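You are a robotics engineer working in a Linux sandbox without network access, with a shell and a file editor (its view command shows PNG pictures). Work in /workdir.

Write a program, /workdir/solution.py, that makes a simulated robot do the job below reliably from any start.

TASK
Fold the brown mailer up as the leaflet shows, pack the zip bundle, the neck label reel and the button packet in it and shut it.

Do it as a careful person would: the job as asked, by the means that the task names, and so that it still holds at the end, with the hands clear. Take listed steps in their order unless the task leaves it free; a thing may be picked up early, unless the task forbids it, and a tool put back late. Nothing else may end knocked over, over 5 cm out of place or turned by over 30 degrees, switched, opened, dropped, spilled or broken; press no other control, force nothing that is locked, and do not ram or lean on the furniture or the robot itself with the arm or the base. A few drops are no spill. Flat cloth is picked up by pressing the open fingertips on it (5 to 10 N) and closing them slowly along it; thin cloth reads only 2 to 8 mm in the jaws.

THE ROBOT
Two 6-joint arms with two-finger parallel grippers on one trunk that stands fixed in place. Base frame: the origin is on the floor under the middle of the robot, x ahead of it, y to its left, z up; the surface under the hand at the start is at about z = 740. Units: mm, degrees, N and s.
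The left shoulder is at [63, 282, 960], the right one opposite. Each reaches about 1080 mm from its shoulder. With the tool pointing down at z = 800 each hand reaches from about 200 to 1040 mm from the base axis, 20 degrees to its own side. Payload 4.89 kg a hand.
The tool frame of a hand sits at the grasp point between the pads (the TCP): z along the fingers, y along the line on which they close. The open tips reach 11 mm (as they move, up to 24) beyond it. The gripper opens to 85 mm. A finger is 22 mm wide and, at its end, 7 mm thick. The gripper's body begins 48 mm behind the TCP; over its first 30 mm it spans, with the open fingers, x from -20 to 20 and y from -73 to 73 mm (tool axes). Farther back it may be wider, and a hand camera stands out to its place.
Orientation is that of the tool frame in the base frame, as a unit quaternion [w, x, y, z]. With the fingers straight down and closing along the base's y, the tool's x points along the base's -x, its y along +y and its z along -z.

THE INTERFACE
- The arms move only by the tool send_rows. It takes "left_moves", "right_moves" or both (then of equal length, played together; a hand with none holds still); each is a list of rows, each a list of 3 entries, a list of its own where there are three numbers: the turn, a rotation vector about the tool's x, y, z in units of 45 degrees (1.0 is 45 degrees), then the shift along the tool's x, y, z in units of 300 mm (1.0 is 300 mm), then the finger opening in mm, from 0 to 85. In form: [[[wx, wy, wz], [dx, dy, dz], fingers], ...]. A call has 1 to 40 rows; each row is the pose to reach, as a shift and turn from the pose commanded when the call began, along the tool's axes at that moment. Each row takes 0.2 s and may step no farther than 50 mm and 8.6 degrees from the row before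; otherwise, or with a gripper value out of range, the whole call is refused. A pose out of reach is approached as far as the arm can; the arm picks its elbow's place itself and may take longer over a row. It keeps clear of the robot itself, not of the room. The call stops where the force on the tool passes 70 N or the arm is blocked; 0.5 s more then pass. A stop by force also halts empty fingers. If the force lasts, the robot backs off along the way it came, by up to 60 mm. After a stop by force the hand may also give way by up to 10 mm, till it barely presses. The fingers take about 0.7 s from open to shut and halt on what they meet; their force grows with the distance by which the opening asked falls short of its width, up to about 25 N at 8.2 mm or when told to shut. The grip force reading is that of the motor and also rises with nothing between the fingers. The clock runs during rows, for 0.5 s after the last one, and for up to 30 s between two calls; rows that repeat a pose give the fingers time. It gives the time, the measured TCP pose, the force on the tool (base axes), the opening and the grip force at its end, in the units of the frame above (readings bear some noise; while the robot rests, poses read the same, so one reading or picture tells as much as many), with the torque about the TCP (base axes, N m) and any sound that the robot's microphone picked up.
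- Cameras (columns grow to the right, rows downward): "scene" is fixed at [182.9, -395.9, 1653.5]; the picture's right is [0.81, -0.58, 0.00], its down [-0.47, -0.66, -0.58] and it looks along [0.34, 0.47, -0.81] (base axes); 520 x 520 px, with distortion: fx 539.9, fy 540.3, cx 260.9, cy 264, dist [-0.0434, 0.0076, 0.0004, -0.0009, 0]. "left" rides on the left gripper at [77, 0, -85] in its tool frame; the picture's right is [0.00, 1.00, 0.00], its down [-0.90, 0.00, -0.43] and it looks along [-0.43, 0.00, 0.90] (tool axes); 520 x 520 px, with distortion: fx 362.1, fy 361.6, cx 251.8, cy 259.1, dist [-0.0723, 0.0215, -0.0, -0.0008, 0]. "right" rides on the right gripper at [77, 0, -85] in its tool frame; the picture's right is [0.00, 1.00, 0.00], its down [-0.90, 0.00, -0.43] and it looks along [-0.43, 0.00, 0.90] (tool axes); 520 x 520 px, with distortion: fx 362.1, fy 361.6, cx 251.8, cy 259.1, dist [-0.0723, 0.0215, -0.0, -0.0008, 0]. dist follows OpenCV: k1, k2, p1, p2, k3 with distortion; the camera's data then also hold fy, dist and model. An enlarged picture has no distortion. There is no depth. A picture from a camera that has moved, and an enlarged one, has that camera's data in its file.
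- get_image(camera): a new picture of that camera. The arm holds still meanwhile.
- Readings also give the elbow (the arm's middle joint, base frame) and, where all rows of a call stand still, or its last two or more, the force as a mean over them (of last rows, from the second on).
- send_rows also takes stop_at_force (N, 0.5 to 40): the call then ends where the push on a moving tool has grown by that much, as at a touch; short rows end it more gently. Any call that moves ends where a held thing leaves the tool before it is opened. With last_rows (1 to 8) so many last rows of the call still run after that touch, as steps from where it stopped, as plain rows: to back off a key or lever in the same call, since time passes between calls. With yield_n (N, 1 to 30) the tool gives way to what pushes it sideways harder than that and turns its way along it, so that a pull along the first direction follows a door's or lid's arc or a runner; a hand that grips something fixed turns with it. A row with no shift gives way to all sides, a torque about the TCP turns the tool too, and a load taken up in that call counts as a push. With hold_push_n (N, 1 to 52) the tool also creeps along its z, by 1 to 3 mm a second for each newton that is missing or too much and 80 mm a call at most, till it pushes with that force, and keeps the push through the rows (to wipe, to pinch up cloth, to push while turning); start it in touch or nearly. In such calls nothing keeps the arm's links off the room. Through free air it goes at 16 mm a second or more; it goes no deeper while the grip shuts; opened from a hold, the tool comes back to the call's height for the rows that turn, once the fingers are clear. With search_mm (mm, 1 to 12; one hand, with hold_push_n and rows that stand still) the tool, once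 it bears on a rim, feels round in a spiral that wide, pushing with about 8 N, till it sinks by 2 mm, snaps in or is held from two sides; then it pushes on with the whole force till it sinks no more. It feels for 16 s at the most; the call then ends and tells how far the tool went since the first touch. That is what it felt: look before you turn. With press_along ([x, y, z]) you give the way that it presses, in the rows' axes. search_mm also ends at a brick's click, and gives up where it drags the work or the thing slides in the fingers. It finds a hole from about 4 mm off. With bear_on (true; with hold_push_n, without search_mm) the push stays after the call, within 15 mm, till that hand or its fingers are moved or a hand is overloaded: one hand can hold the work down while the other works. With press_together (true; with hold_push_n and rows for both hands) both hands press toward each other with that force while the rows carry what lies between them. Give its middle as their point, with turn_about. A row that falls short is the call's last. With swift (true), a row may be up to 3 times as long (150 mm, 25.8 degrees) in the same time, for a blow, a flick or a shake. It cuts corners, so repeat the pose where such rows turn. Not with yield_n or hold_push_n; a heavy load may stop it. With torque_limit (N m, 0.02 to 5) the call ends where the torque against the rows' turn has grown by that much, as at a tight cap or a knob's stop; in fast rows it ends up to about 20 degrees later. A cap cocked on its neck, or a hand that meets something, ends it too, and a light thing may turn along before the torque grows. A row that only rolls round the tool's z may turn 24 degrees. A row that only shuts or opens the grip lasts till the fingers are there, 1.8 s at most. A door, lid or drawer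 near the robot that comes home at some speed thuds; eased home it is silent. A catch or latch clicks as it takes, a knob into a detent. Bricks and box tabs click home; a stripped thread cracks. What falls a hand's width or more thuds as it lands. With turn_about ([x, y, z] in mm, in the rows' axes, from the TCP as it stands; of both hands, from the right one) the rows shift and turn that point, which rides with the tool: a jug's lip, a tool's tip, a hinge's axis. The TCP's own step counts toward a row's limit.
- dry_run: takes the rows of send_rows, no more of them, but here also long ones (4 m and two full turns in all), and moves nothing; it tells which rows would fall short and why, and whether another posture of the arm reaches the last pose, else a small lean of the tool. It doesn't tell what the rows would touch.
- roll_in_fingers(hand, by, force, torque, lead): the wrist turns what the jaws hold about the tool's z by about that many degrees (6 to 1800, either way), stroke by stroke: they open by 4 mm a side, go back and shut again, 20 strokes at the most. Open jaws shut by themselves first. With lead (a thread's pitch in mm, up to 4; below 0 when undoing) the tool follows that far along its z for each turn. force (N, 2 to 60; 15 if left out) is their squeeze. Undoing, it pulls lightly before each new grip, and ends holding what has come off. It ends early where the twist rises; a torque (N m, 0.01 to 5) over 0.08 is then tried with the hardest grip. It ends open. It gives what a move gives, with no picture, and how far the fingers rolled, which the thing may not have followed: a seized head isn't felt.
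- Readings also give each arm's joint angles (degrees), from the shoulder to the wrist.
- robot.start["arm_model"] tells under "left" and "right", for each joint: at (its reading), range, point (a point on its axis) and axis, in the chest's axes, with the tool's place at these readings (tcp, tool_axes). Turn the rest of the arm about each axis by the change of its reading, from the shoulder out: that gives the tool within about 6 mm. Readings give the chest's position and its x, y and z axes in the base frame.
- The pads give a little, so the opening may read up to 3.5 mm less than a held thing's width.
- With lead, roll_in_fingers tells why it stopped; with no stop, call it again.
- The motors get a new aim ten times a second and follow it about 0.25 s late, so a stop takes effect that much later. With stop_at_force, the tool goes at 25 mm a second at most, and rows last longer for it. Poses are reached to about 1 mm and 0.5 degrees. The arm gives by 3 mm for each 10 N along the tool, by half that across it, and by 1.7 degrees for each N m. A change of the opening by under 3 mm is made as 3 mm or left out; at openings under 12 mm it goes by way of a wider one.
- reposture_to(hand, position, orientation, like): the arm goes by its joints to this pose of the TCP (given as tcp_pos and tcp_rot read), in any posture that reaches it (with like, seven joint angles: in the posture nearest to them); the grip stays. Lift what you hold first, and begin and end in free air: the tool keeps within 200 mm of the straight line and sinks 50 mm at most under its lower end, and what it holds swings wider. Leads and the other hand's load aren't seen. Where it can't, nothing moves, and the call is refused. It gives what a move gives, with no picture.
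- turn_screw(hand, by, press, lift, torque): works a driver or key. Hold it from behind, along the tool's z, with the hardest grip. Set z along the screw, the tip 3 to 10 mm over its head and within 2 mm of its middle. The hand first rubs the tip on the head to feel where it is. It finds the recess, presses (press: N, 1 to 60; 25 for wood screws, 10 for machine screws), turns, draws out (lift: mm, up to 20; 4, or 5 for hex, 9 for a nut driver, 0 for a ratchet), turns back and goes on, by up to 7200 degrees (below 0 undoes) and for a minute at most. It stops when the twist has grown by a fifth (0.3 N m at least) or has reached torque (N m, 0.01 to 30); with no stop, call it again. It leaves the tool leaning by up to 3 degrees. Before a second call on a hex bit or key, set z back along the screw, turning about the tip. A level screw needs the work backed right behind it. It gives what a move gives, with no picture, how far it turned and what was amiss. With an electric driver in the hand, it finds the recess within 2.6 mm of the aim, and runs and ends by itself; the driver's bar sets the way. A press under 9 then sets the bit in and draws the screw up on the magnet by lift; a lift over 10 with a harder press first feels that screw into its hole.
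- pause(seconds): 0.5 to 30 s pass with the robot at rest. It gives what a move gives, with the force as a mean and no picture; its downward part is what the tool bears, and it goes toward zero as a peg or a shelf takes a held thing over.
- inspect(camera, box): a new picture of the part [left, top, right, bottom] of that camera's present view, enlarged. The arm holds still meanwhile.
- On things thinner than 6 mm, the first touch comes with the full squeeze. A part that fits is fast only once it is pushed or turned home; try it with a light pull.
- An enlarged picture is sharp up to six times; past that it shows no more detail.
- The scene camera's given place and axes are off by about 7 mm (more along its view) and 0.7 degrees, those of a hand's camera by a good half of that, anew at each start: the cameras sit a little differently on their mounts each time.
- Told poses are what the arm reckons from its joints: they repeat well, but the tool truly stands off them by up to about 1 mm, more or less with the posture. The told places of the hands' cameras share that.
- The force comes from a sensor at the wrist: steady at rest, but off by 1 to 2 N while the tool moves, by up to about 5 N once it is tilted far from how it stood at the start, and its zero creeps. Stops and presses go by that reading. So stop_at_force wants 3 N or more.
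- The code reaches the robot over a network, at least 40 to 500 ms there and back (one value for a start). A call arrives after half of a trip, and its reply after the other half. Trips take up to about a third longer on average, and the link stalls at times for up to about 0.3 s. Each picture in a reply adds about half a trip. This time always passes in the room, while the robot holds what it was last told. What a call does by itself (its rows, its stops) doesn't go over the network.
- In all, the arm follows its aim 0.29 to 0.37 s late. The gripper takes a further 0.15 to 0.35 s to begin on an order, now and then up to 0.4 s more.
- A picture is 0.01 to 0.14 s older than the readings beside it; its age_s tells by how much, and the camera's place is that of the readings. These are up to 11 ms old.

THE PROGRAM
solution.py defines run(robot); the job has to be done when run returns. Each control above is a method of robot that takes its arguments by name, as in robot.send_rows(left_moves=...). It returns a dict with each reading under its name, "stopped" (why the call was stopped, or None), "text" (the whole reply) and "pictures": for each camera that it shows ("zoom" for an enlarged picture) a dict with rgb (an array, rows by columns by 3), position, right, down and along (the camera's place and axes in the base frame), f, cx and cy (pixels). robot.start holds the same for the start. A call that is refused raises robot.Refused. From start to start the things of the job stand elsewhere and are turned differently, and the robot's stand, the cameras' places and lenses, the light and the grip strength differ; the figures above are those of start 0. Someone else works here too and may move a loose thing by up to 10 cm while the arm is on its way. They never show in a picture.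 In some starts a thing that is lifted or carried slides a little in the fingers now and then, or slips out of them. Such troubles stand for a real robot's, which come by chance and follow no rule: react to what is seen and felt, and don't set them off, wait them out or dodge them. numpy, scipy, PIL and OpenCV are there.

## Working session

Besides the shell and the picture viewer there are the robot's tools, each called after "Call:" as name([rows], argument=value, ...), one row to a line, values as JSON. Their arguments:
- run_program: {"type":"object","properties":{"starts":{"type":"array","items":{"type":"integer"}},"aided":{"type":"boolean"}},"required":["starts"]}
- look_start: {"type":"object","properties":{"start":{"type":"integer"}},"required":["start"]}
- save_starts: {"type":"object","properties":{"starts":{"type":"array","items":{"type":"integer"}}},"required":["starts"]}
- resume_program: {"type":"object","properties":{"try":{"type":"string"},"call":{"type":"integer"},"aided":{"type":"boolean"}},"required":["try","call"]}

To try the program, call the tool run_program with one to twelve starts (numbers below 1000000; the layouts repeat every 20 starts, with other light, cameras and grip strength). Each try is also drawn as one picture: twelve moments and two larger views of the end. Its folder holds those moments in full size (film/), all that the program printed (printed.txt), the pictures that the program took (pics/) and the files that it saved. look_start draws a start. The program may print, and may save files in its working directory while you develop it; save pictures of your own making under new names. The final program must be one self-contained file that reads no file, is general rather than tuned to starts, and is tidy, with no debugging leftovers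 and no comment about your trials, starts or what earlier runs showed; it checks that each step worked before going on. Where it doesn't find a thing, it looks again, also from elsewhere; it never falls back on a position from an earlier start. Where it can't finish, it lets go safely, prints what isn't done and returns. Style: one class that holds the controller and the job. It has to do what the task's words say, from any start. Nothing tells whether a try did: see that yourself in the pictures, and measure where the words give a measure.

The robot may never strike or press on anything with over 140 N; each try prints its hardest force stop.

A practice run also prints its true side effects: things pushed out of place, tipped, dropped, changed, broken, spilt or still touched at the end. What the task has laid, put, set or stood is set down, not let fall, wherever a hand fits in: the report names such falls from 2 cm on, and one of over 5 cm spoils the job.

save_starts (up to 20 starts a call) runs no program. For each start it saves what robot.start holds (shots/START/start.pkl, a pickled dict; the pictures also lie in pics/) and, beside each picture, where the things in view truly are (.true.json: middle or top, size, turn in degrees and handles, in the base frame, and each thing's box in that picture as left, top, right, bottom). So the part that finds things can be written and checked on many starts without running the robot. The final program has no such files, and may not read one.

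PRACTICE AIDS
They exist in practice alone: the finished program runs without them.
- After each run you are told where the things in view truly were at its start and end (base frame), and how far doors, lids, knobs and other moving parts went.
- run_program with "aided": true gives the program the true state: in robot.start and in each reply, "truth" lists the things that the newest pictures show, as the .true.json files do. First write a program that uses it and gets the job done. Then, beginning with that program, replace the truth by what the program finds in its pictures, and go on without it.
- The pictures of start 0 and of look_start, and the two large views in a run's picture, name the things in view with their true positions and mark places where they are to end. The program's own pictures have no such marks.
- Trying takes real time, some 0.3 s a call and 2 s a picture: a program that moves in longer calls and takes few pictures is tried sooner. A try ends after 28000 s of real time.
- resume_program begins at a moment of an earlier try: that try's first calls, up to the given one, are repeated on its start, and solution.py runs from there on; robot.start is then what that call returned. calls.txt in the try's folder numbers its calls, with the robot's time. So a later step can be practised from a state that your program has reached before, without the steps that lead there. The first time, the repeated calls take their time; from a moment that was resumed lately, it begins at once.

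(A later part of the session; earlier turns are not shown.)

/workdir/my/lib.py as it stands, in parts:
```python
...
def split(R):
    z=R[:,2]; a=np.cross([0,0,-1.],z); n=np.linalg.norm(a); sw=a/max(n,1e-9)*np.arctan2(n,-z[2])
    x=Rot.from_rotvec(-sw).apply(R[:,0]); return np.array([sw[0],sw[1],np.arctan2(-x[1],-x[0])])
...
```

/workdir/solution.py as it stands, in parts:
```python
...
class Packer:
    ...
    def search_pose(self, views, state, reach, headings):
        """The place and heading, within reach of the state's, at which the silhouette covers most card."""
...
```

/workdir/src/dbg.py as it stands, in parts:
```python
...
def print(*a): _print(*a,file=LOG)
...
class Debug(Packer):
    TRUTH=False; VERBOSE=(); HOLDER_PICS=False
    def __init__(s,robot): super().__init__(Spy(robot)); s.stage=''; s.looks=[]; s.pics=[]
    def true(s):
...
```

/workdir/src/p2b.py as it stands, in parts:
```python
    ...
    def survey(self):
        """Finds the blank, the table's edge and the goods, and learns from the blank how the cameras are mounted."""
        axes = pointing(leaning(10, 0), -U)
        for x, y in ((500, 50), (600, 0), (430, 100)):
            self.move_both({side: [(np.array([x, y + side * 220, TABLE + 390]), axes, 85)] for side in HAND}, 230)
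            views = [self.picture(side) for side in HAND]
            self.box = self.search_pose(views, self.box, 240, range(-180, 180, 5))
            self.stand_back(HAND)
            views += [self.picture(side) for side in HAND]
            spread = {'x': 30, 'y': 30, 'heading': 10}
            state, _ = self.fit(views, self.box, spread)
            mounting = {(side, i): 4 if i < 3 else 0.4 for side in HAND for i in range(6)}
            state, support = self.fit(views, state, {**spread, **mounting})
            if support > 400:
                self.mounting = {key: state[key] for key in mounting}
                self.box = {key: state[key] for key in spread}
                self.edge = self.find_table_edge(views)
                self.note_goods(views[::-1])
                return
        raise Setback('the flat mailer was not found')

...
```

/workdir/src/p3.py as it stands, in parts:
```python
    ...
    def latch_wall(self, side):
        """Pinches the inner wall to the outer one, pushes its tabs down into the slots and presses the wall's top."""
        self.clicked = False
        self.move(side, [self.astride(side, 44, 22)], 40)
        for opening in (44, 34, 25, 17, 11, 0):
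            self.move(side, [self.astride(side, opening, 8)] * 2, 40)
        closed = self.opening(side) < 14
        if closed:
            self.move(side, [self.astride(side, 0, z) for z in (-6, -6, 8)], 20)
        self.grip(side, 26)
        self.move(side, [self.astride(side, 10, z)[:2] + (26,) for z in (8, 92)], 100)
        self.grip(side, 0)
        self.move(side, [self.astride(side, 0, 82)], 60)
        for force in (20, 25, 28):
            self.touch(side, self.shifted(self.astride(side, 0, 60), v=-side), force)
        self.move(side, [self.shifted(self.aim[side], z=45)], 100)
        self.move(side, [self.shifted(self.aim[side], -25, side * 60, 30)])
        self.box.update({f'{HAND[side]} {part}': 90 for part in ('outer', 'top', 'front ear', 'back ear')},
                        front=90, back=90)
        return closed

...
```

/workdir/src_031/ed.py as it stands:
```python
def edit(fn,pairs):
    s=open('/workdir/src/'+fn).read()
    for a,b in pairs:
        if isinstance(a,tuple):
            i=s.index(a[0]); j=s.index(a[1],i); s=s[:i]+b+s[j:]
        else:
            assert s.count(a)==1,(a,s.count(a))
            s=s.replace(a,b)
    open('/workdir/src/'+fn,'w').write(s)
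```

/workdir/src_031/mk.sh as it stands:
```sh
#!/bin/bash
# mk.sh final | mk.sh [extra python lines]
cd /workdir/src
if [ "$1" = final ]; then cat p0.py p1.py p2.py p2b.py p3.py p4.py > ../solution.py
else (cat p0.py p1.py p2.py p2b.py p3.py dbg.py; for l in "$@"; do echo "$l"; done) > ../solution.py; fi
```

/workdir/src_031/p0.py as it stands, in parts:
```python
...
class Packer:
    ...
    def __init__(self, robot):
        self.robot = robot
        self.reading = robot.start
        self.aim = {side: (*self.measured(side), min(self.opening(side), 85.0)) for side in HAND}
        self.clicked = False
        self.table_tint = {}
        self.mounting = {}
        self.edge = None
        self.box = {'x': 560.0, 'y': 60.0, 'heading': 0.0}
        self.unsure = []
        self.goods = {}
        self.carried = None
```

View /workdir/runs/034_start79/film.png

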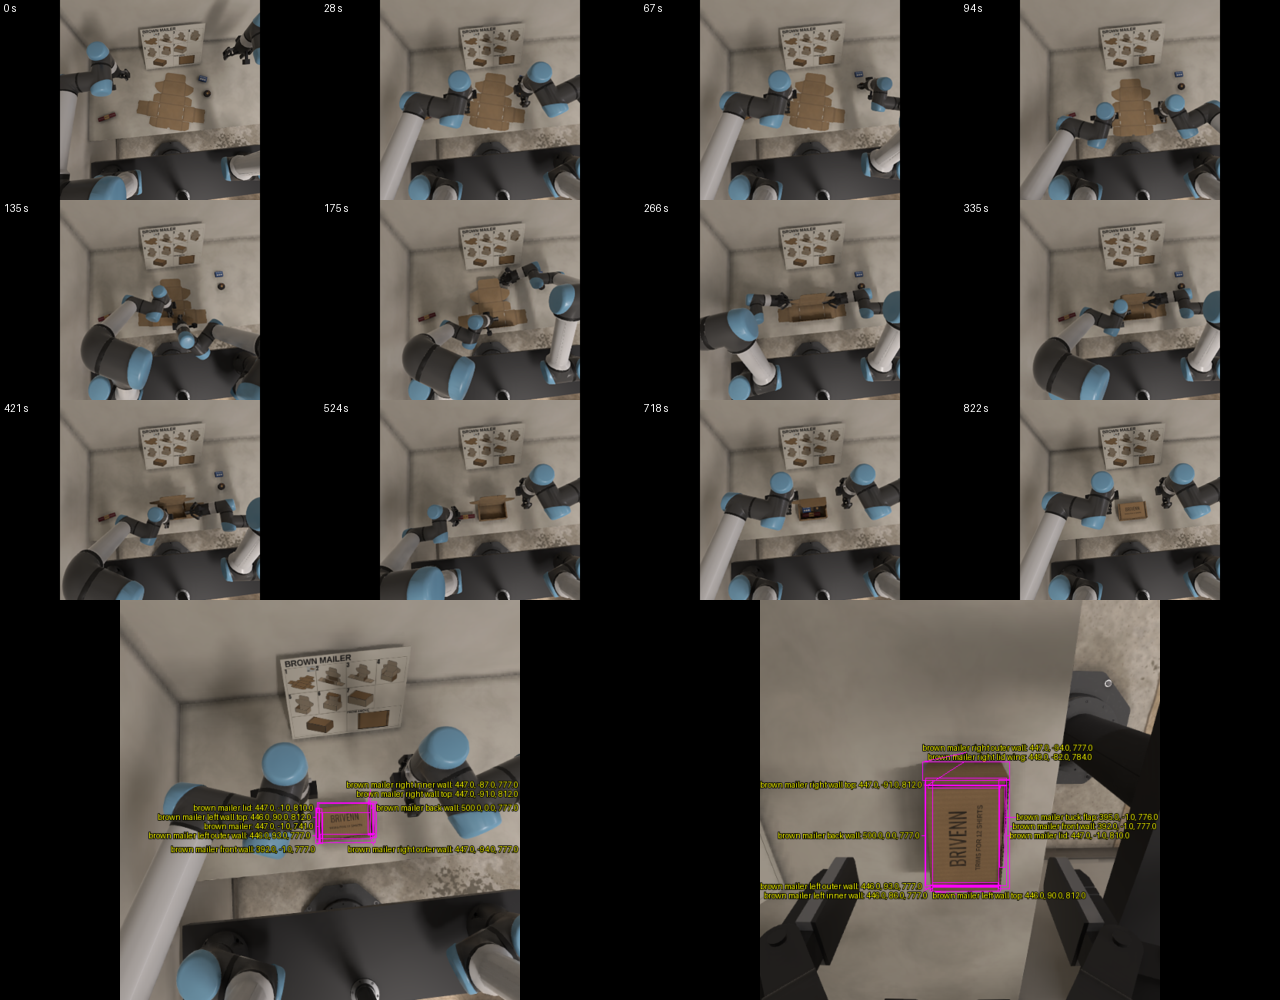

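```bash
cd /workdir/src; cp -r /workdir/src /workdir/src_034; grep -h "^LOOK.* shut " ../runs/034_start*/log.txt | grep -o "Lid=[0-9]* tF=[0-9]*" | tr '\n' ';'; echo; grep -h "^LOOK" ../runs/034_start*/log.txt | grep -o "([0-9]* [0-9.]*)" | tr -d '()' | sort -k2,2n | head -3; grep -h "^LOOK" ../runs/034_start*/log.txt | grep -o "([0-9]* [0-9.]*)" | tr -d '()' | sort -k1,1n | head -3
cat > /tmp/e.py <<'E'
import sys; sys.path.insert(0,'/workdir/src')
from ed import edit
edit('p0.py',[("""        self.box = {'x': 560.0, 'y': 60.0, 'heading': 0.0}
        self.unsure = []
        self.goods = {}
        self.carried = None
""","""        self.box = {}  # the mailer's x, y and heading, and the angle of each panel by its name
        self.unsure = []  # the panels that were worked on since the last look
        self.goods = {}
        self.carried = None
"""),("        self.edge = None\n","        self.edge = None  # the x of the table's front edge\n")])
edit('p2b.py',[("self.box = self.search_pose(views, self.box, 240, range(-180, 180, 5))",
"self.box = self.search_pose(views, {'x': x + 60, 'y': y, 'heading': 0}, 240, range(-180, 180, 5))")])
edit('p3.py',[('''        """Pinches the inner wall to the outer one, pushes its tabs down into the slots and presses the wall's top."""
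''','''        """Pinches the inner wall to the outer one, pushes its tabs down into the slots and presses the wall's top.

        The arm gives, so an aim a little below the table makes a steady push of about 30 N.
        """
''')])
edit('dbg.py',[("s.stage=''; s.looks=[]","s.box=dict(x=0,y=0,heading=0); s.stage=''; s.looks=[]")])
E
python3 /tmp/e.py; ./mk.sh; python3 mock.py 2 350 | tail -3; ./mk.sh final; python3 - <<'E'
import ast,re
s=open('/workdir/solution.py').read(); t=ast.parse(s)
names=[n.name for n in ast.walk(t) if isinstance(n,(ast.FunctionDef,ast.ClassDef))]
print('unused:',[n for n in set(names) if len(re.findall(r'\b'+n+r'\b',s))<2], 'lines',s.count('\n'),'max',max(map(len,s.split('\n'))))
print([l.strip() for l in s.split('\n') if 'print(' in l or 'open(' in l or re.search(r'#.*\b(run|trial|start)\b',l)])
E
sed -n 1,22p ../solution.py; tail -42 ../solution.py
```

```text
Lid=86 tF=91;Lid=86 tF=90;Lid=86 tF=90;Lid=87 tF=90;Lid=87 tF=90;Lid=86 tF=90;Lid=87 tF=90;Lid=87 tF=90;Lid=86 tF=90;Lid=85 tF=90;Lid=86 tF=90;Lid=86 tF=90;
325 0.96
332 0.96
332 0.96
149 0.98
149 0.98
151 0.98
close_side 1          sing      0.3 call 85 right raise_flap:985
close_side -1         gap      26.0 call 143 lplug-grip close_side:1068
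time 646 calls 276
unused: ['__init__', 'run'] lines 1248 max 120
["print('Setback:', trouble)", "print('Giving up:', trouble)", "print('Not done: ' + ', '.join(step[0] for step in steps) if steps else 'The mailer is packed and shut.')"]
"""Folds the brown mailer, packs the zip bundle, the reel and the button packet in it, and shuts it.

The mailer's frame has its origin on the table under the middle of its floor, with u toward the lid, v to the
left and z up.  A side is +1 (left) or -1 (right).  Lengths are in mm, angles in degrees, forces in N.
"""
import re
from types import SimpleNamespace

import cv2
import numpy as np
from scipy.ndimage import map_coordinates
from scipy.spatial.transform import Rotation

TABLE = 740.0
HALF_CARD = 1.4
U, V, Z = np.eye(3)
HAND = {1: 'left', -1: 'right'}

GOODS = {'zip bundle': (127, 27), 'button packet': (58, 40), 'neck label reel': (50, 50)}
GOODS_HEIGHT = 16
# in the order of packing: where each item goes (u, v), and how far down the hand fits there (z of the fingertips)
SLOTS = {'zip bundle': (-20, 0, 39), 'neck label reel': (21, -35, 21), 'button packet': (22, 33, 21)}

    def attempt(self, step, *arguments):
        """Runs a step till its own check says that it has worked, five times at the most."""
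        upset = False
        for _ in range(5):
            try:
                if upset:
                    self.let_go()
                    self.note_goods(self.look(reach=120))
                    upset = False
                if step(*arguments):
                    return True
            except (Setback, self.robot.Refused) as trouble:
                print('Setback:', trouble)
                upset = True
        return False

    def do_job(self):
        steps = [('making room', self.make_room),
                 ('raising the front wall', self.raise_front),
                 ('lifting the back wall', self.lift_back),
                 ('raising the back wall', self.raise_back),
                 ('closing the left side', self.close_side, 1),
                 ('closing the right side', self.close_side, -1),
                 *((f'packing the {name}', self.pack, name) for name in SLOTS),
                 ('bending the tuck flap', self.bend_flap),
                 ('folding the right wing', self.fold_wing, -1),
                 ('folding the left wing', self.fold_wing, 1),
                 ('shutting the lid', self.shut)]
        try:
            self.survey()
            while steps and self.attempt(*steps[0][1:]):
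                steps.pop(0)
            if steps:
                self.let_go()
        except (Setback, self.robot.Refused) as trouble:
            print('Giving up:', trouble)
        print('Not done: ' + ', '.join(step[0] for step in steps) if steps else 'The mailer is packed and shut.')


def run(robot):
    Packer(robot).do_job()
```

```bash
cd /workdir; wc -l solution.py; python3 -c "import ast;ast.parse(open('solution.py').read());print('ok')"; grep -n "open(\|truth\|imwrite\|pickle\|np.load\|np.save" solution.py | head; ls runs | tail -15; sed -n 1,60p solution.py
```

```text
1248 solution.py
ok
031_start57
032_start41
033_start40
034_start60
034_start61
034_start63
034_start64
034_start66
034_start68
034_start69
034_start73
034_start74
034_start75
034_start78
034_start79
"""Folds the brown mailer, packs the zip bundle, the reel and the button packet in it, and shuts it.

The mailer's frame has its origin on the table under the middle of its floor, with u toward the lid, v to the
left and z up.  A side is +1 (left) or -1 (right).  Lengths are in mm, angles in degrees, forces in N.
"""
import re
from types import SimpleNamespace

import cv2
import numpy as np
from scipy.ndimage import map_coordinates
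from scipy.spatial.transform import Rotation

TABLE = 740.0
HALF_CARD = 1.4
U, V, Z = np.eye(3)
HAND = {1: 'left', -1: 'right'}

GOODS = {'zip bundle': (127, 27), 'button packet': (58, 40), 'neck label reel': (50, 50)}
GOODS_HEIGHT = 16
# in the order of packing: where each item goes (u, v), and how far down the hand fits there (z of the fingertips)
SLOTS = {'zip bundle': (-20, 0, 39), 'neck label reel': (21, -35, 21), 'button packet': (22, 33, 21)}


def mirrored(points):
    return points + [(u, -v) for u, v in points[::-1]]


# name: (parent, a point on the hinge, the way outward from the hinge, outline), all on the flat blank
PANELS = {
    'floor': (None, None, None, mirrored([(-54, 93.3), (54, 93.3)])),
    'front': ('floor', (-54, 0), (-1, 0), mirrored([(-54, 90), (-125, 90)])),
    'back': ('floor', (54, 0), (1, 0), mirrored([(54, 90), (125, 90)])),
    'lid': ('back', (125, 0), (1, 0), mirrored([(125, 82), (229.6, 82)])),
    'tuck flap': ('lid', (229.6, 0), (1, 0), mirrored([(229.6, 78.3), (277, 78.3), (290, 70.5), (295.6, 57)])),
}
for _side, _hand in HAND.items():
    _ear = [(57, 90), (123, 90), (121.2, 115), (106.8, 140.2), (57, 140.2)]
    for _name, _parent, _hinge, _outline in (
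            ('front ear', 'front', 90, [(-u, v) for u, v in _ear]),
            ('back ear', 'back', 90, _ear),
            ('wing', 'lid', 82, [(126, 82), (224, 82), (201.5, 145), (171, 145), (148, 125), (133, 105)]),
            ('outer', 'floor', 93.3, [(-55.6, 93.3), (55.6, 93.3), (55.6, 164.2), (-55.6, 164.2)]),
            ('top', _hand + ' outer', 164.2, [(-52, 164.2), (52, 164.2), (52, 171.2), (-52, 171.2)]),
            ('inner', _hand + ' top', 171.2, [(-51.5, 171.2), (51.5, 171.2), (48.8, 240.3), (-48.8, 240.3)])):
        PANELS[f'{_hand} {_name}'] = (_parent, (0, _side * _hinge), (0, _side), [(u, _side * v) for u, v in _outline])


def sin(degrees):
    return np.sin(np.radians(degrees))


def cos(degrees):
    return np.cos(np.radians(degrees))


def unit(vector):
    return np.asarray(vector, float) / np.linalg.norm(vector)
```

Call:
run_program(starts=[62,65,67,70,71,72,76,77,81,86,94,99])

```text
start 62: the program ran to its end; ended at 696 s after 323 calls; force stops 0; side effects: none; picture: runs/035_start62/film.png
truly, at the start (base frame, mm): brown mailer middle [615.0, 96.0, 741.0], turned -94.0 degrees; zip bundle middle [562.0, 474.0, 748.0], turned -61.0 degrees; brown mailer inside top [619.0, 96.0, 743.0], turned -94.0 degrees; neck label reel middle [551.0, -208.0, 748.0], turned -70.0 degrees; button packet middle [657.0, -311.0, 748.0], turned -179.0 degrees; brown mailer right inner wall middle [602.0, -109.0, 741.0], turned to 0.0 degrees (shut 90.0, open 0.0); brown mailer right wall top middle [604.0, -71.0, 741.0], turned to 0.0 degrees (shut 90.0, open 0.0); brown mailer right outer wall middle [607.0, -32.0, 741.0], turned to -0.0 degrees (shut 90.0, open 0.0); brown mailer right back ear middle [696.0, -23.0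, 741.0], turned to 0.0 degrees (shut 90.0, open 0.0); brown mailer left front ear middle [535.0, 216.0, 741.0], turned to -0.0 degrees (shut 90.0, open 0.0); brown mailer right front ear middle [520.0, -11.0, 741.0], turned to -0.0 degrees (shut 90.0, open 0.0); brown mailer left outer wall middle [623.0, 225.0, 741.0], turned to -0.0 degrees (shut 90.0, open 0.0); brown mailer left wall top middle [626.0, 264.0, 741.0], turned to 0.0 degrees (shut 90.0, open 0.0); brown mailer front wall middle [526.0, 102.0, 741.0], turned to 0.0 degrees (shut 90.0, open 0.0); brown mailer right lid wing middle [785.0, -23.0, 741.0], turned to 0.0 degrees (shut 90.0, open 0.0); brown mailer left inner wall middle [628.0, 302.0, 741.0], turned to 0.0 degrees (shut 90.0, open 0.0)
truly, at the end (base frame, mm): brown mailer left wall top middle [554.0, 89.0, 813.0], turned to 89.2 degrees (shut 90.0, open 0.0); brown mailer right wall top middle [554.0, -91.0, 812.0], turned to 93.0 degrees (shut 90.0, open 0.0); brown mailer right lid wing middle [556.0, -83.0, 784.0], turned to 90.6 degrees (shut 90.0, open 0.0); brown mailer left lid wing middle [556.0, 81.0, 784.0], turned to 90.0 degrees (shut 90.0, open 0.0); brown mailer lid middle [555.0, -1.0, 810.0], turned to 91.5 degrees (shut 90.0, open 0.0); brown mailer right outer wall middle [554.0, -95.0, 777.0], turned to 89.6 degrees (shut 90.0, open 0.0); brown mailer left outer wall middle [554.0, 92.0, 777.0], turned to 89.6 degrees (shut 90.0, open 0.0); brown mailer left inner wall middle [554.0, 85.0, 778.0], turned to 90.2 degrees (shut 90.0, open 0.0); brown mailer right inner wall middle [554.0, -87.0, 777.0], turned to 86.4 degrees (shut 90.0, open 0.0); brown mailer back wall middle [608.0, -1.0, 777.0], turned to 91.1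 degrees (shut 90.0, open 0.0); brown mailer front wall middle [500.0, -1.0, 777.0], turned to 89.3 degrees (shut 90.0, open 0.0); brown mailer tuck flap middle [503.0, -1.0, 776.0], turned to 88.2 degrees (shut 90.0, open 0.0)
truly, parts that move: brown mailer right inner wall turns from 90 (shut) to 0 (open) degrees: 0 at the start, 0 to 98.9 on the way, 86.4 at the end; brown mailer right wall top turns from 90 (shut) to 0 (open) degrees: 0 at the start, 0 to 99.6 on the way, 93 at the end; brown mailer right outer wall turns from 90 (shut) to 0 (open) degrees: -0 at the start, -0 to 90.3 on the way, 89.6 at the end; brown mailer right back ear turns from 90 (shut) to 0 (open) degrees: 0 at the start, -1 to 146.5 on the way, 89.5 at the end; brown mailer left front ear turns from 90 (shut) to 0 (open) degrees: -0 at the start, -8.1 to 144.9 on the way, 89.5 at the end; brown mailer right front ear turns from 90 (shut) to 0 (open) degrees: -0 at the start, -8.1 to 146 on the way, 89.5 at the end; brown mailer left outer wall turns from 90 (shut) to 0 (open) degrees: -0 at the start, -0 to 90.4 on the way, 89.6 at the end; brown mailer left wall top turns from 90 (shut) to 0 (open) degrees: 0 at the start, -0.3 to 89.5 on the way, 89.2 at the end
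The mailer is packed and shut.

start 65: the program ran to its end; ended at 755 s after 321 calls; force stops 0; side effects: none; picture: runs/035_start65/film.png
truly, at the start (base frame, mm): brown mailer middle [506.0, -3.0, 741.0], turned -79.0 degrees; zip bundle middle [540.0, 438.0, 748.0], turned 164.0 degrees; brown mailer inside top [510.0, -2.0, 743.0], turned -79.0 degrees; neck label reel middle [591.0, -331.0, 748.0], turned 176.0 degrees; button packet middle [637.0, -247.0, 748.0], turned 100.0 degrees; brown mailer right inner wall middle [544.0, -206.0, 741.0], turned to 0.0 degrees (shut 90.0, open 0.0); brown mailer right wall top middle [537.0, -168.0, 741.0], turned to 0.0 degrees (shut 90.0, open 0.0); brown mailer right outer wall middle [530.0, -130.0, 741.0], turned to -0.0 degrees (shut 90.0, open 0.0); brown mailer right back ear middle [614.0, -99.0, 741.0], turned to 0.0 degrees (shut 90.0, open 0.0); brown mailer left back ear middle [572.0, 125.0, 741.0], turned to 0.0 degrees (shut 90.0, open 0.0); brown mailer left wall top middle [475.0, 162.0, 741.0], turned to 0.0 degrees (shut 90.0, open 0.0); brown mailer right front ear middle [440.0, -131.0, 741.0], turned to -0.0 degrees (shut 90.0, open 0.0); brown mailer left outer wall middle [482.0, 124.0, 741.0], turned to -0.0 degrees (shut 90.0, open 0.0); brown mailer left inner wall middle [468.0, 199.0, 741.0], turned to 0.0 degrees (shut 90.0, open 0.0); brown mailer left lid wing middle [660.0, 136.0, 741.0], turned to 0.0 degrees (shut 90.0, open 0.0); brown mailer right lid wing middle [700.0, -77.0, 741.0], turned to 0.0 degrees (shut 90.0, open 0.0)
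truly, at the end (base frame, mm): brown mailer right wall top middle [522.0, -91.0, 812.0], turned to 93.0 degrees (shut 90.0, open 0.0); brown mailer left wall top middle [521.0, 90.0, 813.0], turned to 90.0 degrees (shut 90.0, open 0.0); brown mailer right lid wing middle [524.0, -82.0, 784.0], turned to 90.4 degrees (shut 90.0, open 0.0); brown mailer left lid wing middle [523.0, 81.0, 784.0], turned to 91.2 degrees (shut 90.0, open 0.0); brown mailer lid middle [522.0, 0.0, 810.0], turned to 91.4 degrees (shut 90.0, open 0.0); brown mailer right outer wall middle [522.0, -94.0, 777.0], turned to 89.6 degrees (shut 90.0, open 0.0); brown mailer left outer wall middle [521.0, 93.0, 777.0], turned to 89.6 degrees (shut 90.0, open 0.0); brown mailer right inner wall middle [522.0, -87.0, 777.0], turned to 86.4 degrees (shut 90.0, open 0.0); brown mailer left inner wall middle [521.0, 86.0, 778.0], turned to 89.4 degrees (shut 90.0, open 0.0); brown mailer back wall middle [575.0, 0.0, 777.0], turned to 91.1 degrees (shut 90.0, open 0.0); brown mailer front wall middle [467.0, -1.0, 777.0], turned to 89.3 degrees (shut 90.0, open 0.0); brown mailer tuck flap middle [470.0, -1.0, 776.0], turned to 88.2 degrees (shut 90.0, open 0.0)
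truly, parts that move: brown mailer right inner wall turns from 90 (shut) to 0 (open) degrees: 0 at the start, 0 to 109.5 on the way, 86.4 at the end; brown mailer right wall top turns from 90 (shut) to 0 (open) degrees: 0 at the start, 0 to 99.2 on the way, 93 at the end; brown mailer right outer wall turns from 90 (shut) to 0 (open) degrees: -0 at the start, -0 to 90.4 on the way, 89.6 at the end; brown mailer right back ear turns from 90 (shut) to 0 (open) degrees: 0 at the start, -1 to 146.2 on the way, 89.5 at the end; brown mailer left back ear turns from 90 (shut) to 0 (open) degrees: 0 at the start, -4.5 to 144.6 on the way, 89.5 at the end; brown mailer left wall top turns from 90 (shut) to 0 (open) degrees: 0 at the start, -0.4 to 90.3 on the way, 90 at the end; brown mailer right front ear turns from 90 (shut) to 0 (open) degrees: -0 at the start, -8 to 146.7 on the way, 89.5 at the end; brown mailer left outer wall turns from 90 (shut) to 0 (open) degrees: -0 at the start, -0.1 to 90.4 on the way, 89.6 at the end
The mailer is packed and shut.

start 67: the program ran to its end; ended at 749 s after 350 calls; force stops 1, the hardest at 76 N; side effects: none; picture: runs/035_start67/film.png
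truly, at the start (base frame, mm): brown mailer middle [523.0, -47.0, 741.0], turned -71.0 degrees; zip bundle middle [545.0, 291.0, 748.0], turned 82.0 degrees; brown mailer inside top [527.0, -45.0, 743.0], turned -71.0 degrees; neck label reel middle [494.0, -296.0, 748.0], turned -2.0 degrees; button packet middle [773.0, -183.0, 748.0], turned 158.0 degrees; brown mailer right inner wall middle [590.0, -241.0, 741.0], turned to 0.0 degrees (shut 90.0, open 0.0); brown mailer right wall top middle [578.0, -205.0, 741.0], turned to 0.0 degrees (shut 90.0, open 0.0); brown mailer right outer wall middle [565.0, -169.0, 741.0], turned to -0.0 degrees (shut 90.0, open 0.0); brown mailer right front ear middle [477.0, -183.0, 741.0], turned to -0.0 degrees (shut 90.0, open 0.0); brown mailer left inner wall middle [456.0, 148.0, 741.0], turned to 0.0 degrees (shut 90.0, open 0.0); brown mailer left back ear middle [570.0, 90.0, 741.0], turned to 0.0 degrees (shut 90.0, open 0.0); brown mailer left wall top middle [469.0, 112.0, 741.0], turned to 0.0 degrees (shut 90.0, open 0.0); brown mailer right back ear middle [644.0, -126.0, 741.0], turned to 0.0 degrees (shut 90.0, open 0.0); brown mailer left lid wing middle [656.0, 113.0, 741.0], turned to 0.0 degrees (shut 90.0, open 0.0); brown mailer left outer wall middle [481.0, 75.0, 741.0], turned to -0.0 degrees (shut 90.0, open 0.0); brown mailer front wall middle [439.0, -76.0, 741.0], turned to 0.0 degrees (shut 90.0, open 0.0)
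truly, at the end (base frame, mm): brown mailer right wall top middle [525.0, -89.0, 812.0], turned to 93.1 degrees (shut 90.0, open 0.0); brown mailer left wall top middle [524.0, 91.0, 812.0], turned to 92.1 degrees (shut 90.0, open 0.0); brown mailer right lid wing middle [527.0, -81.0, 784.0], turned to 91.2 degrees (shut 90.0, open 0.0); brown mailer left lid wing middle [526.0, 83.0, 784.0], turned to 89.6 degrees (shut 90.0, open 0.0); brown mailer lid middle [525.0, 1.0, 810.0], turned to 91.5 degrees (shut 90.0, open 0.0); brown mailer right outer wall middle [525.0, -93.0, 777.0], turned to 89.6 degrees (shut 90.0, open 0.0); brown mailer left outer wall middle [524.0, 94.0, 777.0], turned to 89.6 degrees (shut 90.0, open 0.0); brown mailer right inner wall middle [525.0, -86.0, 777.0], turned to 86.3 degrees (shut 90.0, open 0.0); brown mailer left inner wall middle [524.0, 87.0, 777.0], turned to 87.3 degrees (shut 90.0, open 0.0); brown mailer back wall middle [578.0, 1.0, 777.0], turned to 91.0 degrees (shut 90.0, open 0.0); brown mailer front wall middle [470.0, 0.0, 777.0], turned to 89.3 degrees (shut 90.0, open 0.0); brown mailer tuck flap middle [473.0, 0.0, 776.0], turned to 88.2 degrees (shut 90.0, open 0.0)
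truly, parts that move: brown mailer right inner wall turns from 90 (shut) to 0 (open) degrees: 0 at the start, 0 to 109.8 on the way, 86.3 at the end; brown mailer right wall top turns from 90 (shut) to 0 (open) degrees: 0 at the start, 0 to 99.6 on the way, 93.1 at the end; brown mailer right outer wall turns from 90 (shut) to 0 (open) degrees: -0 at the start, -0 to 90.3 on the way, 89.6 at the end; brown mailer right front ear turns from 90 (shut) to 0 (open) degrees: -0 at the start, -10.1 to 145.7 on the way, 89.5 at the end; brown mailer left inner wall turns from 90 (shut) to 0 (open) degrees: 0 at the start, 0 to 102.2 on the way, 87.3 at the end; brown mailer left back ear turns from 90 (shut) to 0 (open) degrees: 0 at the start, -4.5 to 146.6 on the way, 89.5 at the end; brown mailer left wall top turns from 90 (shut) to 0 (open) degrees: 0 at the start, -0.2 to 92.4 on the way, 92.1 at the end; brown mailer right back ear turns from 90 (shut) to 0 (open) degrees: 0 at the start, -1 to 147.4 on the way, 89.5 at the end
Setback: stopped in row 5 (left hand): the force on the tool passed its limit at 76 N (the readings are from after the stop); the commanded pose is now the measured one
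The mailer is packed and shut.

start 70: the program ran to its end; ended at 806 s after 331 calls; force stops 0; side effects: none; picture: runs/035_start70/film.png
truly, at the start (base frame, mm): brown mailer middle [663.0, 159.0, 741.0], turned -157.0 degrees; zip bundle middle [620.0, 359.0, 748.0], turned -164.0 degrees; brown mailer inside top [665.0, 156.0, 743.0], turned -157.0 degrees; neck label reel middle [513.0, -110.0, 748.0], turned 9.0 degrees; button packet middle [673.0, -204.0, 748.0], turned 68.0 degrees; brown mailer right front ear middle [524.0, 195.0, 741.0], turned to -0.0 degrees (shut 90.0, open 0.0); brown mailer front wall middle [628.0, 241.0, 741.0], turned to 0.0 degrees (shut 90.0, open 0.0); brown mailer right lid wing middle [633.0, -46.0, 741.0], turned to 0.0 degrees (shut 90.0, open 0.0); brown mailer left front ear middle [733.0, 285.0, 741.0], turned to -0.0 degrees (shut 90.0, open 0.0); brown mailer right back ear middle [593.0, 34.0, 741.0], turned to 0.0 degrees (shut 90.0, open 0.0); brown mailer right outer wall middle [545.0, 108.0, 741.0], turned to -0.0 degrees (shut 90.0, open 0.0); brown mailer right wall top middle [509.0, 93.0, 741.0], turned to -0.0 degrees (shut 90.0, open 0.0); brown mailer right inner wall middle [474.0, 78.0, 741.0], turned to 0.0 degrees (shut 90.0, open 0.0); brown mailer tuck flap middle [766.0, -81.0, 741.0], turned to -0.0 degrees (shut 90.0, open 0.0); brown mailer lid middle [733.0, -4.0, 741.0], turned to -0.0 degrees (shut 90.0, open 0.0); brown mailer left outer wall middle [782.0, 210.0, 741.0], turned to -0.0 degrees (shut 90.0, open 0.0)
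truly, at the end (base frame, mm): brown mailer right wall top middle [556.0, -89.0, 812.0], turned to 93.0 degrees (shut 90.0, open 0.0); brown mailer left wall top middle [555.0, 91.0, 812.0], turned to 92.5 degrees (shut 90.0, open 0.0); brown mailer right lid wing middle [558.0, -81.0, 784.0], turned to 90.1 degrees (shut 90.0, open 0.0); brown mailer left lid wing middle [557.0, 83.0, 784.0], turned to 90.3 degrees (shut 90.0, open 0.0); brown mailer lid middle [556.0, 1.0, 810.0], turned to 91.4 degrees (shut 90.0, open 0.0); brown mailer right outer wall middle [556.0, -93.0, 777.0], turned to 89.6 degrees (shut 90.0, open 0.0); brown mailer left outer wall middle [555.0, 94.0, 777.0], turned to 89.6 degrees (shut 90.0, open 0.0); brown mailer right inner wall middle [556.0, -86.0, 777.0], turned to 86.4 degrees (shut 90.0, open 0.0); brown mailer left inner wall middle [555.0, 87.0, 777.0], turned to 86.9 degrees (shut 90.0, open 0.0); brown mailer back wall middle [609.0, 1.0, 777.0], turned to 91.1 degrees (shut 90.0, open 0.0); brown mailer front wall middle [501.0, 1.0, 777.0], turned to 89.3 degrees (shut 90.0, open 0.0); brown mailer tuck flap middle [504.0, 1.0, 776.0], turned to 88.2 degrees (shut 90.0, open 0.0)
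truly, parts that move: brown mailer right front ear turns from 90 (shut) to 0 (open) degrees: -0 at the start, -7.7 to 148 on the way, 89.5 at the end; brown mailer front wall turns from 90 (shut) to 0 (open) degrees: 0 at the start, 0 to 138.8 on the way, 89.3 at the end; brown mailer right lid wing turns from 90 (shut) to 0 (open) degrees: 0 at the start, 0 to 156 on the way, 90.1 at the end; brown mailer left front ear turns from 90 (shut) to 0 (open) degrees: -0 at the start, -7.7 to 145.5 on the way, 89.5 at the end; brown mailer right back ear turns from 90 (shut) to 0 (open) degrees: 0 at the start, -1 to 143.5 on the way, 89.5 at the end; brown mailer right outer wall turns from 90 (shut) to 0 (open) degrees: -0 at the start, -0 to 90.3 on the way, 89.6 at the end; brown mailer right wall top turns from 90 (shut) to 0 (open) degrees: -0 at the start, -0.1 to 99.6 on the way, 93 at the end; brown mailer right inner wall turns from 90 (shut) to 0 (open) degrees: 0 at the start, 0 to 109.4 on the way, 86.4 at the end
The mailer is packed and shut.

start 71: the program ran to its end; ended at 771 s after 324 calls; force stops 0; side effects: none; picture: runs/035_start71/film.png
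truly, at the start (base frame, mm): brown mailer middle [526.0, 107.0, 741.0], turned -89.0 degrees; zip bundle middle [701.0, 404.0, 748.0], turned -130.0 degrees; brown mailer inside top [530.0, 107.0, 743.0], turned -89.0 degrees; neck label reel middle [500.0, -201.0, 748.0], turned 53.0 degrees; button packet middle [667.0, -169.0, 748.0], turned -62.0 degrees; brown mailer right inner wall middle [530.0, -99.0, 741.0], turned to 0.0 degrees (shut 90.0, open 0.0); brown mailer right lid wing middle [705.0, 1.0, 741.0], turned to 0.0 degrees (shut 90.0, open 0.0); brown mailer right wall top middle [529.0, -61.0, 741.0], turned to 0.0 degrees (shut 90.0, open 0.0); brown mailer right back ear middle [616.0, -6.0, 741.0], turned to 0.0 degrees (shut 90.0, open 0.0); brown mailer left lid wing middle [701.0, 218.0, 741.0], turned to 0.0 degrees (shut 90.0, open 0.0); brown mailer left back ear middle [612.0, 222.0, 741.0], turned to 0.0 degrees (shut 90.0, open 0.0); brown mailer right outer wall middle [528.0, -22.0, 741.0], turned to -0.0 degrees (shut 90.0, open 0.0); brown mailer left inner wall middle [523.0, 313.0, 741.0], turned to 0.0 degrees (shut 90.0, open 0.0); brown mailer left wall top middle [523.0, 275.0, 741.0], turned to 0.0 degrees (shut 90.0, open 0.0); brown mailer left outer wall middle [524.0, 236.0, 741.0], turned to -0.0 degrees (shut 90.0, open 0.0); brown mailer lid middle [704.0, 110.0, 741.0], turned to -0.0 degrees (shut 90.0, open 0.0)
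truly, at the end (base frame, mm): brown mailer right wall top middle [520.0, -91.0, 812.0], turned to 93.8 degrees (shut 90.0, open 0.0); brown mailer left wall top middle [520.0, 89.0, 812.0], turned to 92.0 degrees (shut 90.0, open 0.0); brown mailer right lid wing middle [522.0, -83.0, 784.0], turned to 91.2 degrees (shut 90.0, open 0.0); brown mailer left lid wing middle [522.0, 81.0, 784.0], turned to 89.2 degrees (shut 90.0, open 0.0); brown mailer lid middle [520.0, -1.0, 810.0], turned to 91.4 degrees (shut 90.0, open 0.0); brown mailer right outer wall middle [520.0, -95.0, 777.0], turned to 89.6 degrees (shut 90.0, open 0.0); brown mailer left outer wall middle [520.0, 92.0, 777.0], turned to 89.6 degrees (shut 90.0, open 0.0); brown mailer right inner wall middle [520.0, -87.0, 777.0], turned to 85.7 degrees (shut 90.0, open 0.0); brown mailer left inner wall middle [520.0, 85.0, 777.0], turned to 87.4 degrees (shut 90.0, open 0.0); brown mailer back wall middle [573.0, -1.0, 777.0], turned to 91.1 degrees (shut 90.0, open 0.0); brown mailer front wall middle [466.0, -1.0, 777.0], turned to 89.3 degrees (shut 90.0, open 0.0); brown mailer tuck flap middle [469.0, -1.0, 776.0], turned to 88.2 degrees (shut 90.0, open 0.0)
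truly, parts that move: brown mailer right inner wall turns from 90 (shut) to 0 (open) degrees: 0 at the start, 0 to 98.9 on the way, 85.7 at the end; brown mailer right lid wing turns from 90 (shut) to 0 (open) degrees: 0 at the start, 0 to 158 on the way, 91.2 at the end; brown mailer right wall top turns from 90 (shut) to 0 (open) degrees: 0 at the start, 0 to 99.5 on the way, 93.8 at the end; brown mailer right back ear turns from 90 (shut) to 0 (open) degrees: 0 at the start, -1.1 to 148.2 on the way, 89.5 at the end; brown mailer left lid wing turns from 90 (shut) to 0 (open) degrees: 0 at the start, 0 to 155.7 on the way, 89.2 at the end; brown mailer left back ear turns from 90 (shut) to 0 (open) degrees: 0 at the start, -4.5 to 144.9 on the way, 89.5 at the end; brown mailer right outer wall turns from 90 (shut) to 0 (open) degrees: -0 at the start, -0 to 90.3 on the way, 89.6 at the end; brown mailer left inner wall turns from 90 (shut) to 0 (open) degrees: 0 at the start, 0 to 109.4 on the way, 87.4 at the end
The mailer is packed and shut.

start 72: the program ran to its end; ended at 743 s after 351 calls; force stops 0; side effects: none; picture: runs/035_start72/film.png
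truly, at the start (base frame, mm): brown mailer middle [590.0, 130.0, 741.0], turned -104.0 degrees; zip bundle middle [762.0, 503.0, 748.0], turned -101.0 degrees; brown mailer inside top [594.0, 129.0, 743.0], turned -104.0 degrees; neck label reel middle [680.0, -332.0, 748.0], turned 172.0 degrees; button packet middle [582.0, -301.0, 748.0], turned 5.0 degrees; brown mailer right inner wall middle [540.0, -69.0, 741.0], turned to 0.0 degrees (shut 90.0, open 0.0); brown mailer right wall top middle [549.0, -32.0, 741.0], turned to 0.0 degrees (shut 90.0, open 0.0); brown mailer right outer wall middle [559.0, 5.0, 741.0], turned to -0.0 degrees (shut 90.0, open 0.0); brown mailer left inner wall middle [641.0, 330.0, 741.0], turned to 0.0 degrees (shut 90.0, open 0.0); brown mailer left wall top middle [631.0, 293.0, 741.0], turned to 0.0 degrees (shut 90.0, open 0.0); brown mailer left outer wall middle [622.0, 255.0, 741.0], turned to -0.0 degrees (shut 90.0, open 0.0); brown mailer right back ear middle [648.0, -2.0, 741.0], turned to 0.0 degrees (shut 90.0, open 0.0); brown mailer left back ear middle [704.0, 219.0, 741.0], turned to 0.0 degrees (shut 90.0, open 0.0); brown mailer right front ear middle [477.0, 42.0, 741.0], turned to -0.0 degrees (shut 90.0, open 0.0); brown mailer left front ear middle [533.0, 262.0, 741.0], turned to -0.0 degrees (shut 90.0, open 0.0); brown mailer left lid wing middle [788.0, 192.0, 741.0], turned to 0.0 degrees (shut 90.0, open 0.0)
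truly, at the end (base frame, mm): brown mailer left wall top middle [554.0, 90.0, 812.0], turned to 91.3 degrees (shut 90.0, open 0.0); brown mailer right wall top middle [554.0, -91.0, 812.0], turned to 92.8 degrees (shut 90.0, open 0.0); brown mailer left lid wing middle [556.0, 82.0, 784.0], turned to 89.6 degrees (shut 90.0, open 0.0); brown mailer right lid wing middle [556.0, -83.0, 784.0], turned to 89.2 degrees (shut 90.0, open 0.0); brown mailer lid middle [554.0, 0.0, 810.0], turned to 91.4 degrees (shut 90.0, open 0.0); brown mailer left outer wall middle [554.0, 93.0, 777.0], turned to 89.6 degrees (shut 90.0, open 0.0); brown mailer right outer wall middle [554.0, -94.0, 777.0], turned to 89.6 degrees (shut 90.0, open 0.0); brown mailer left inner wall middle [554.0, 86.0, 777.0], turned to 88.1 degrees (shut 90.0, open 0.0); brown mailer right inner wall middle [554.0, -87.0, 777.0], turned to 86.7 degrees (shut 90.0, open 0.0); brown mailer back wall middle [607.0, 0.0, 777.0], turned to 91.1 degrees (shut 90.0, open 0.0); brown mailer front wall middle [500.0, -1.0, 777.0], turned to 89.3 degrees (shut 90.0, open 0.0); brown mailer tuck flap middle [503.0, 0.0, 776.0], turned to 88.2 degrees (shut 90.0, open 0.0)
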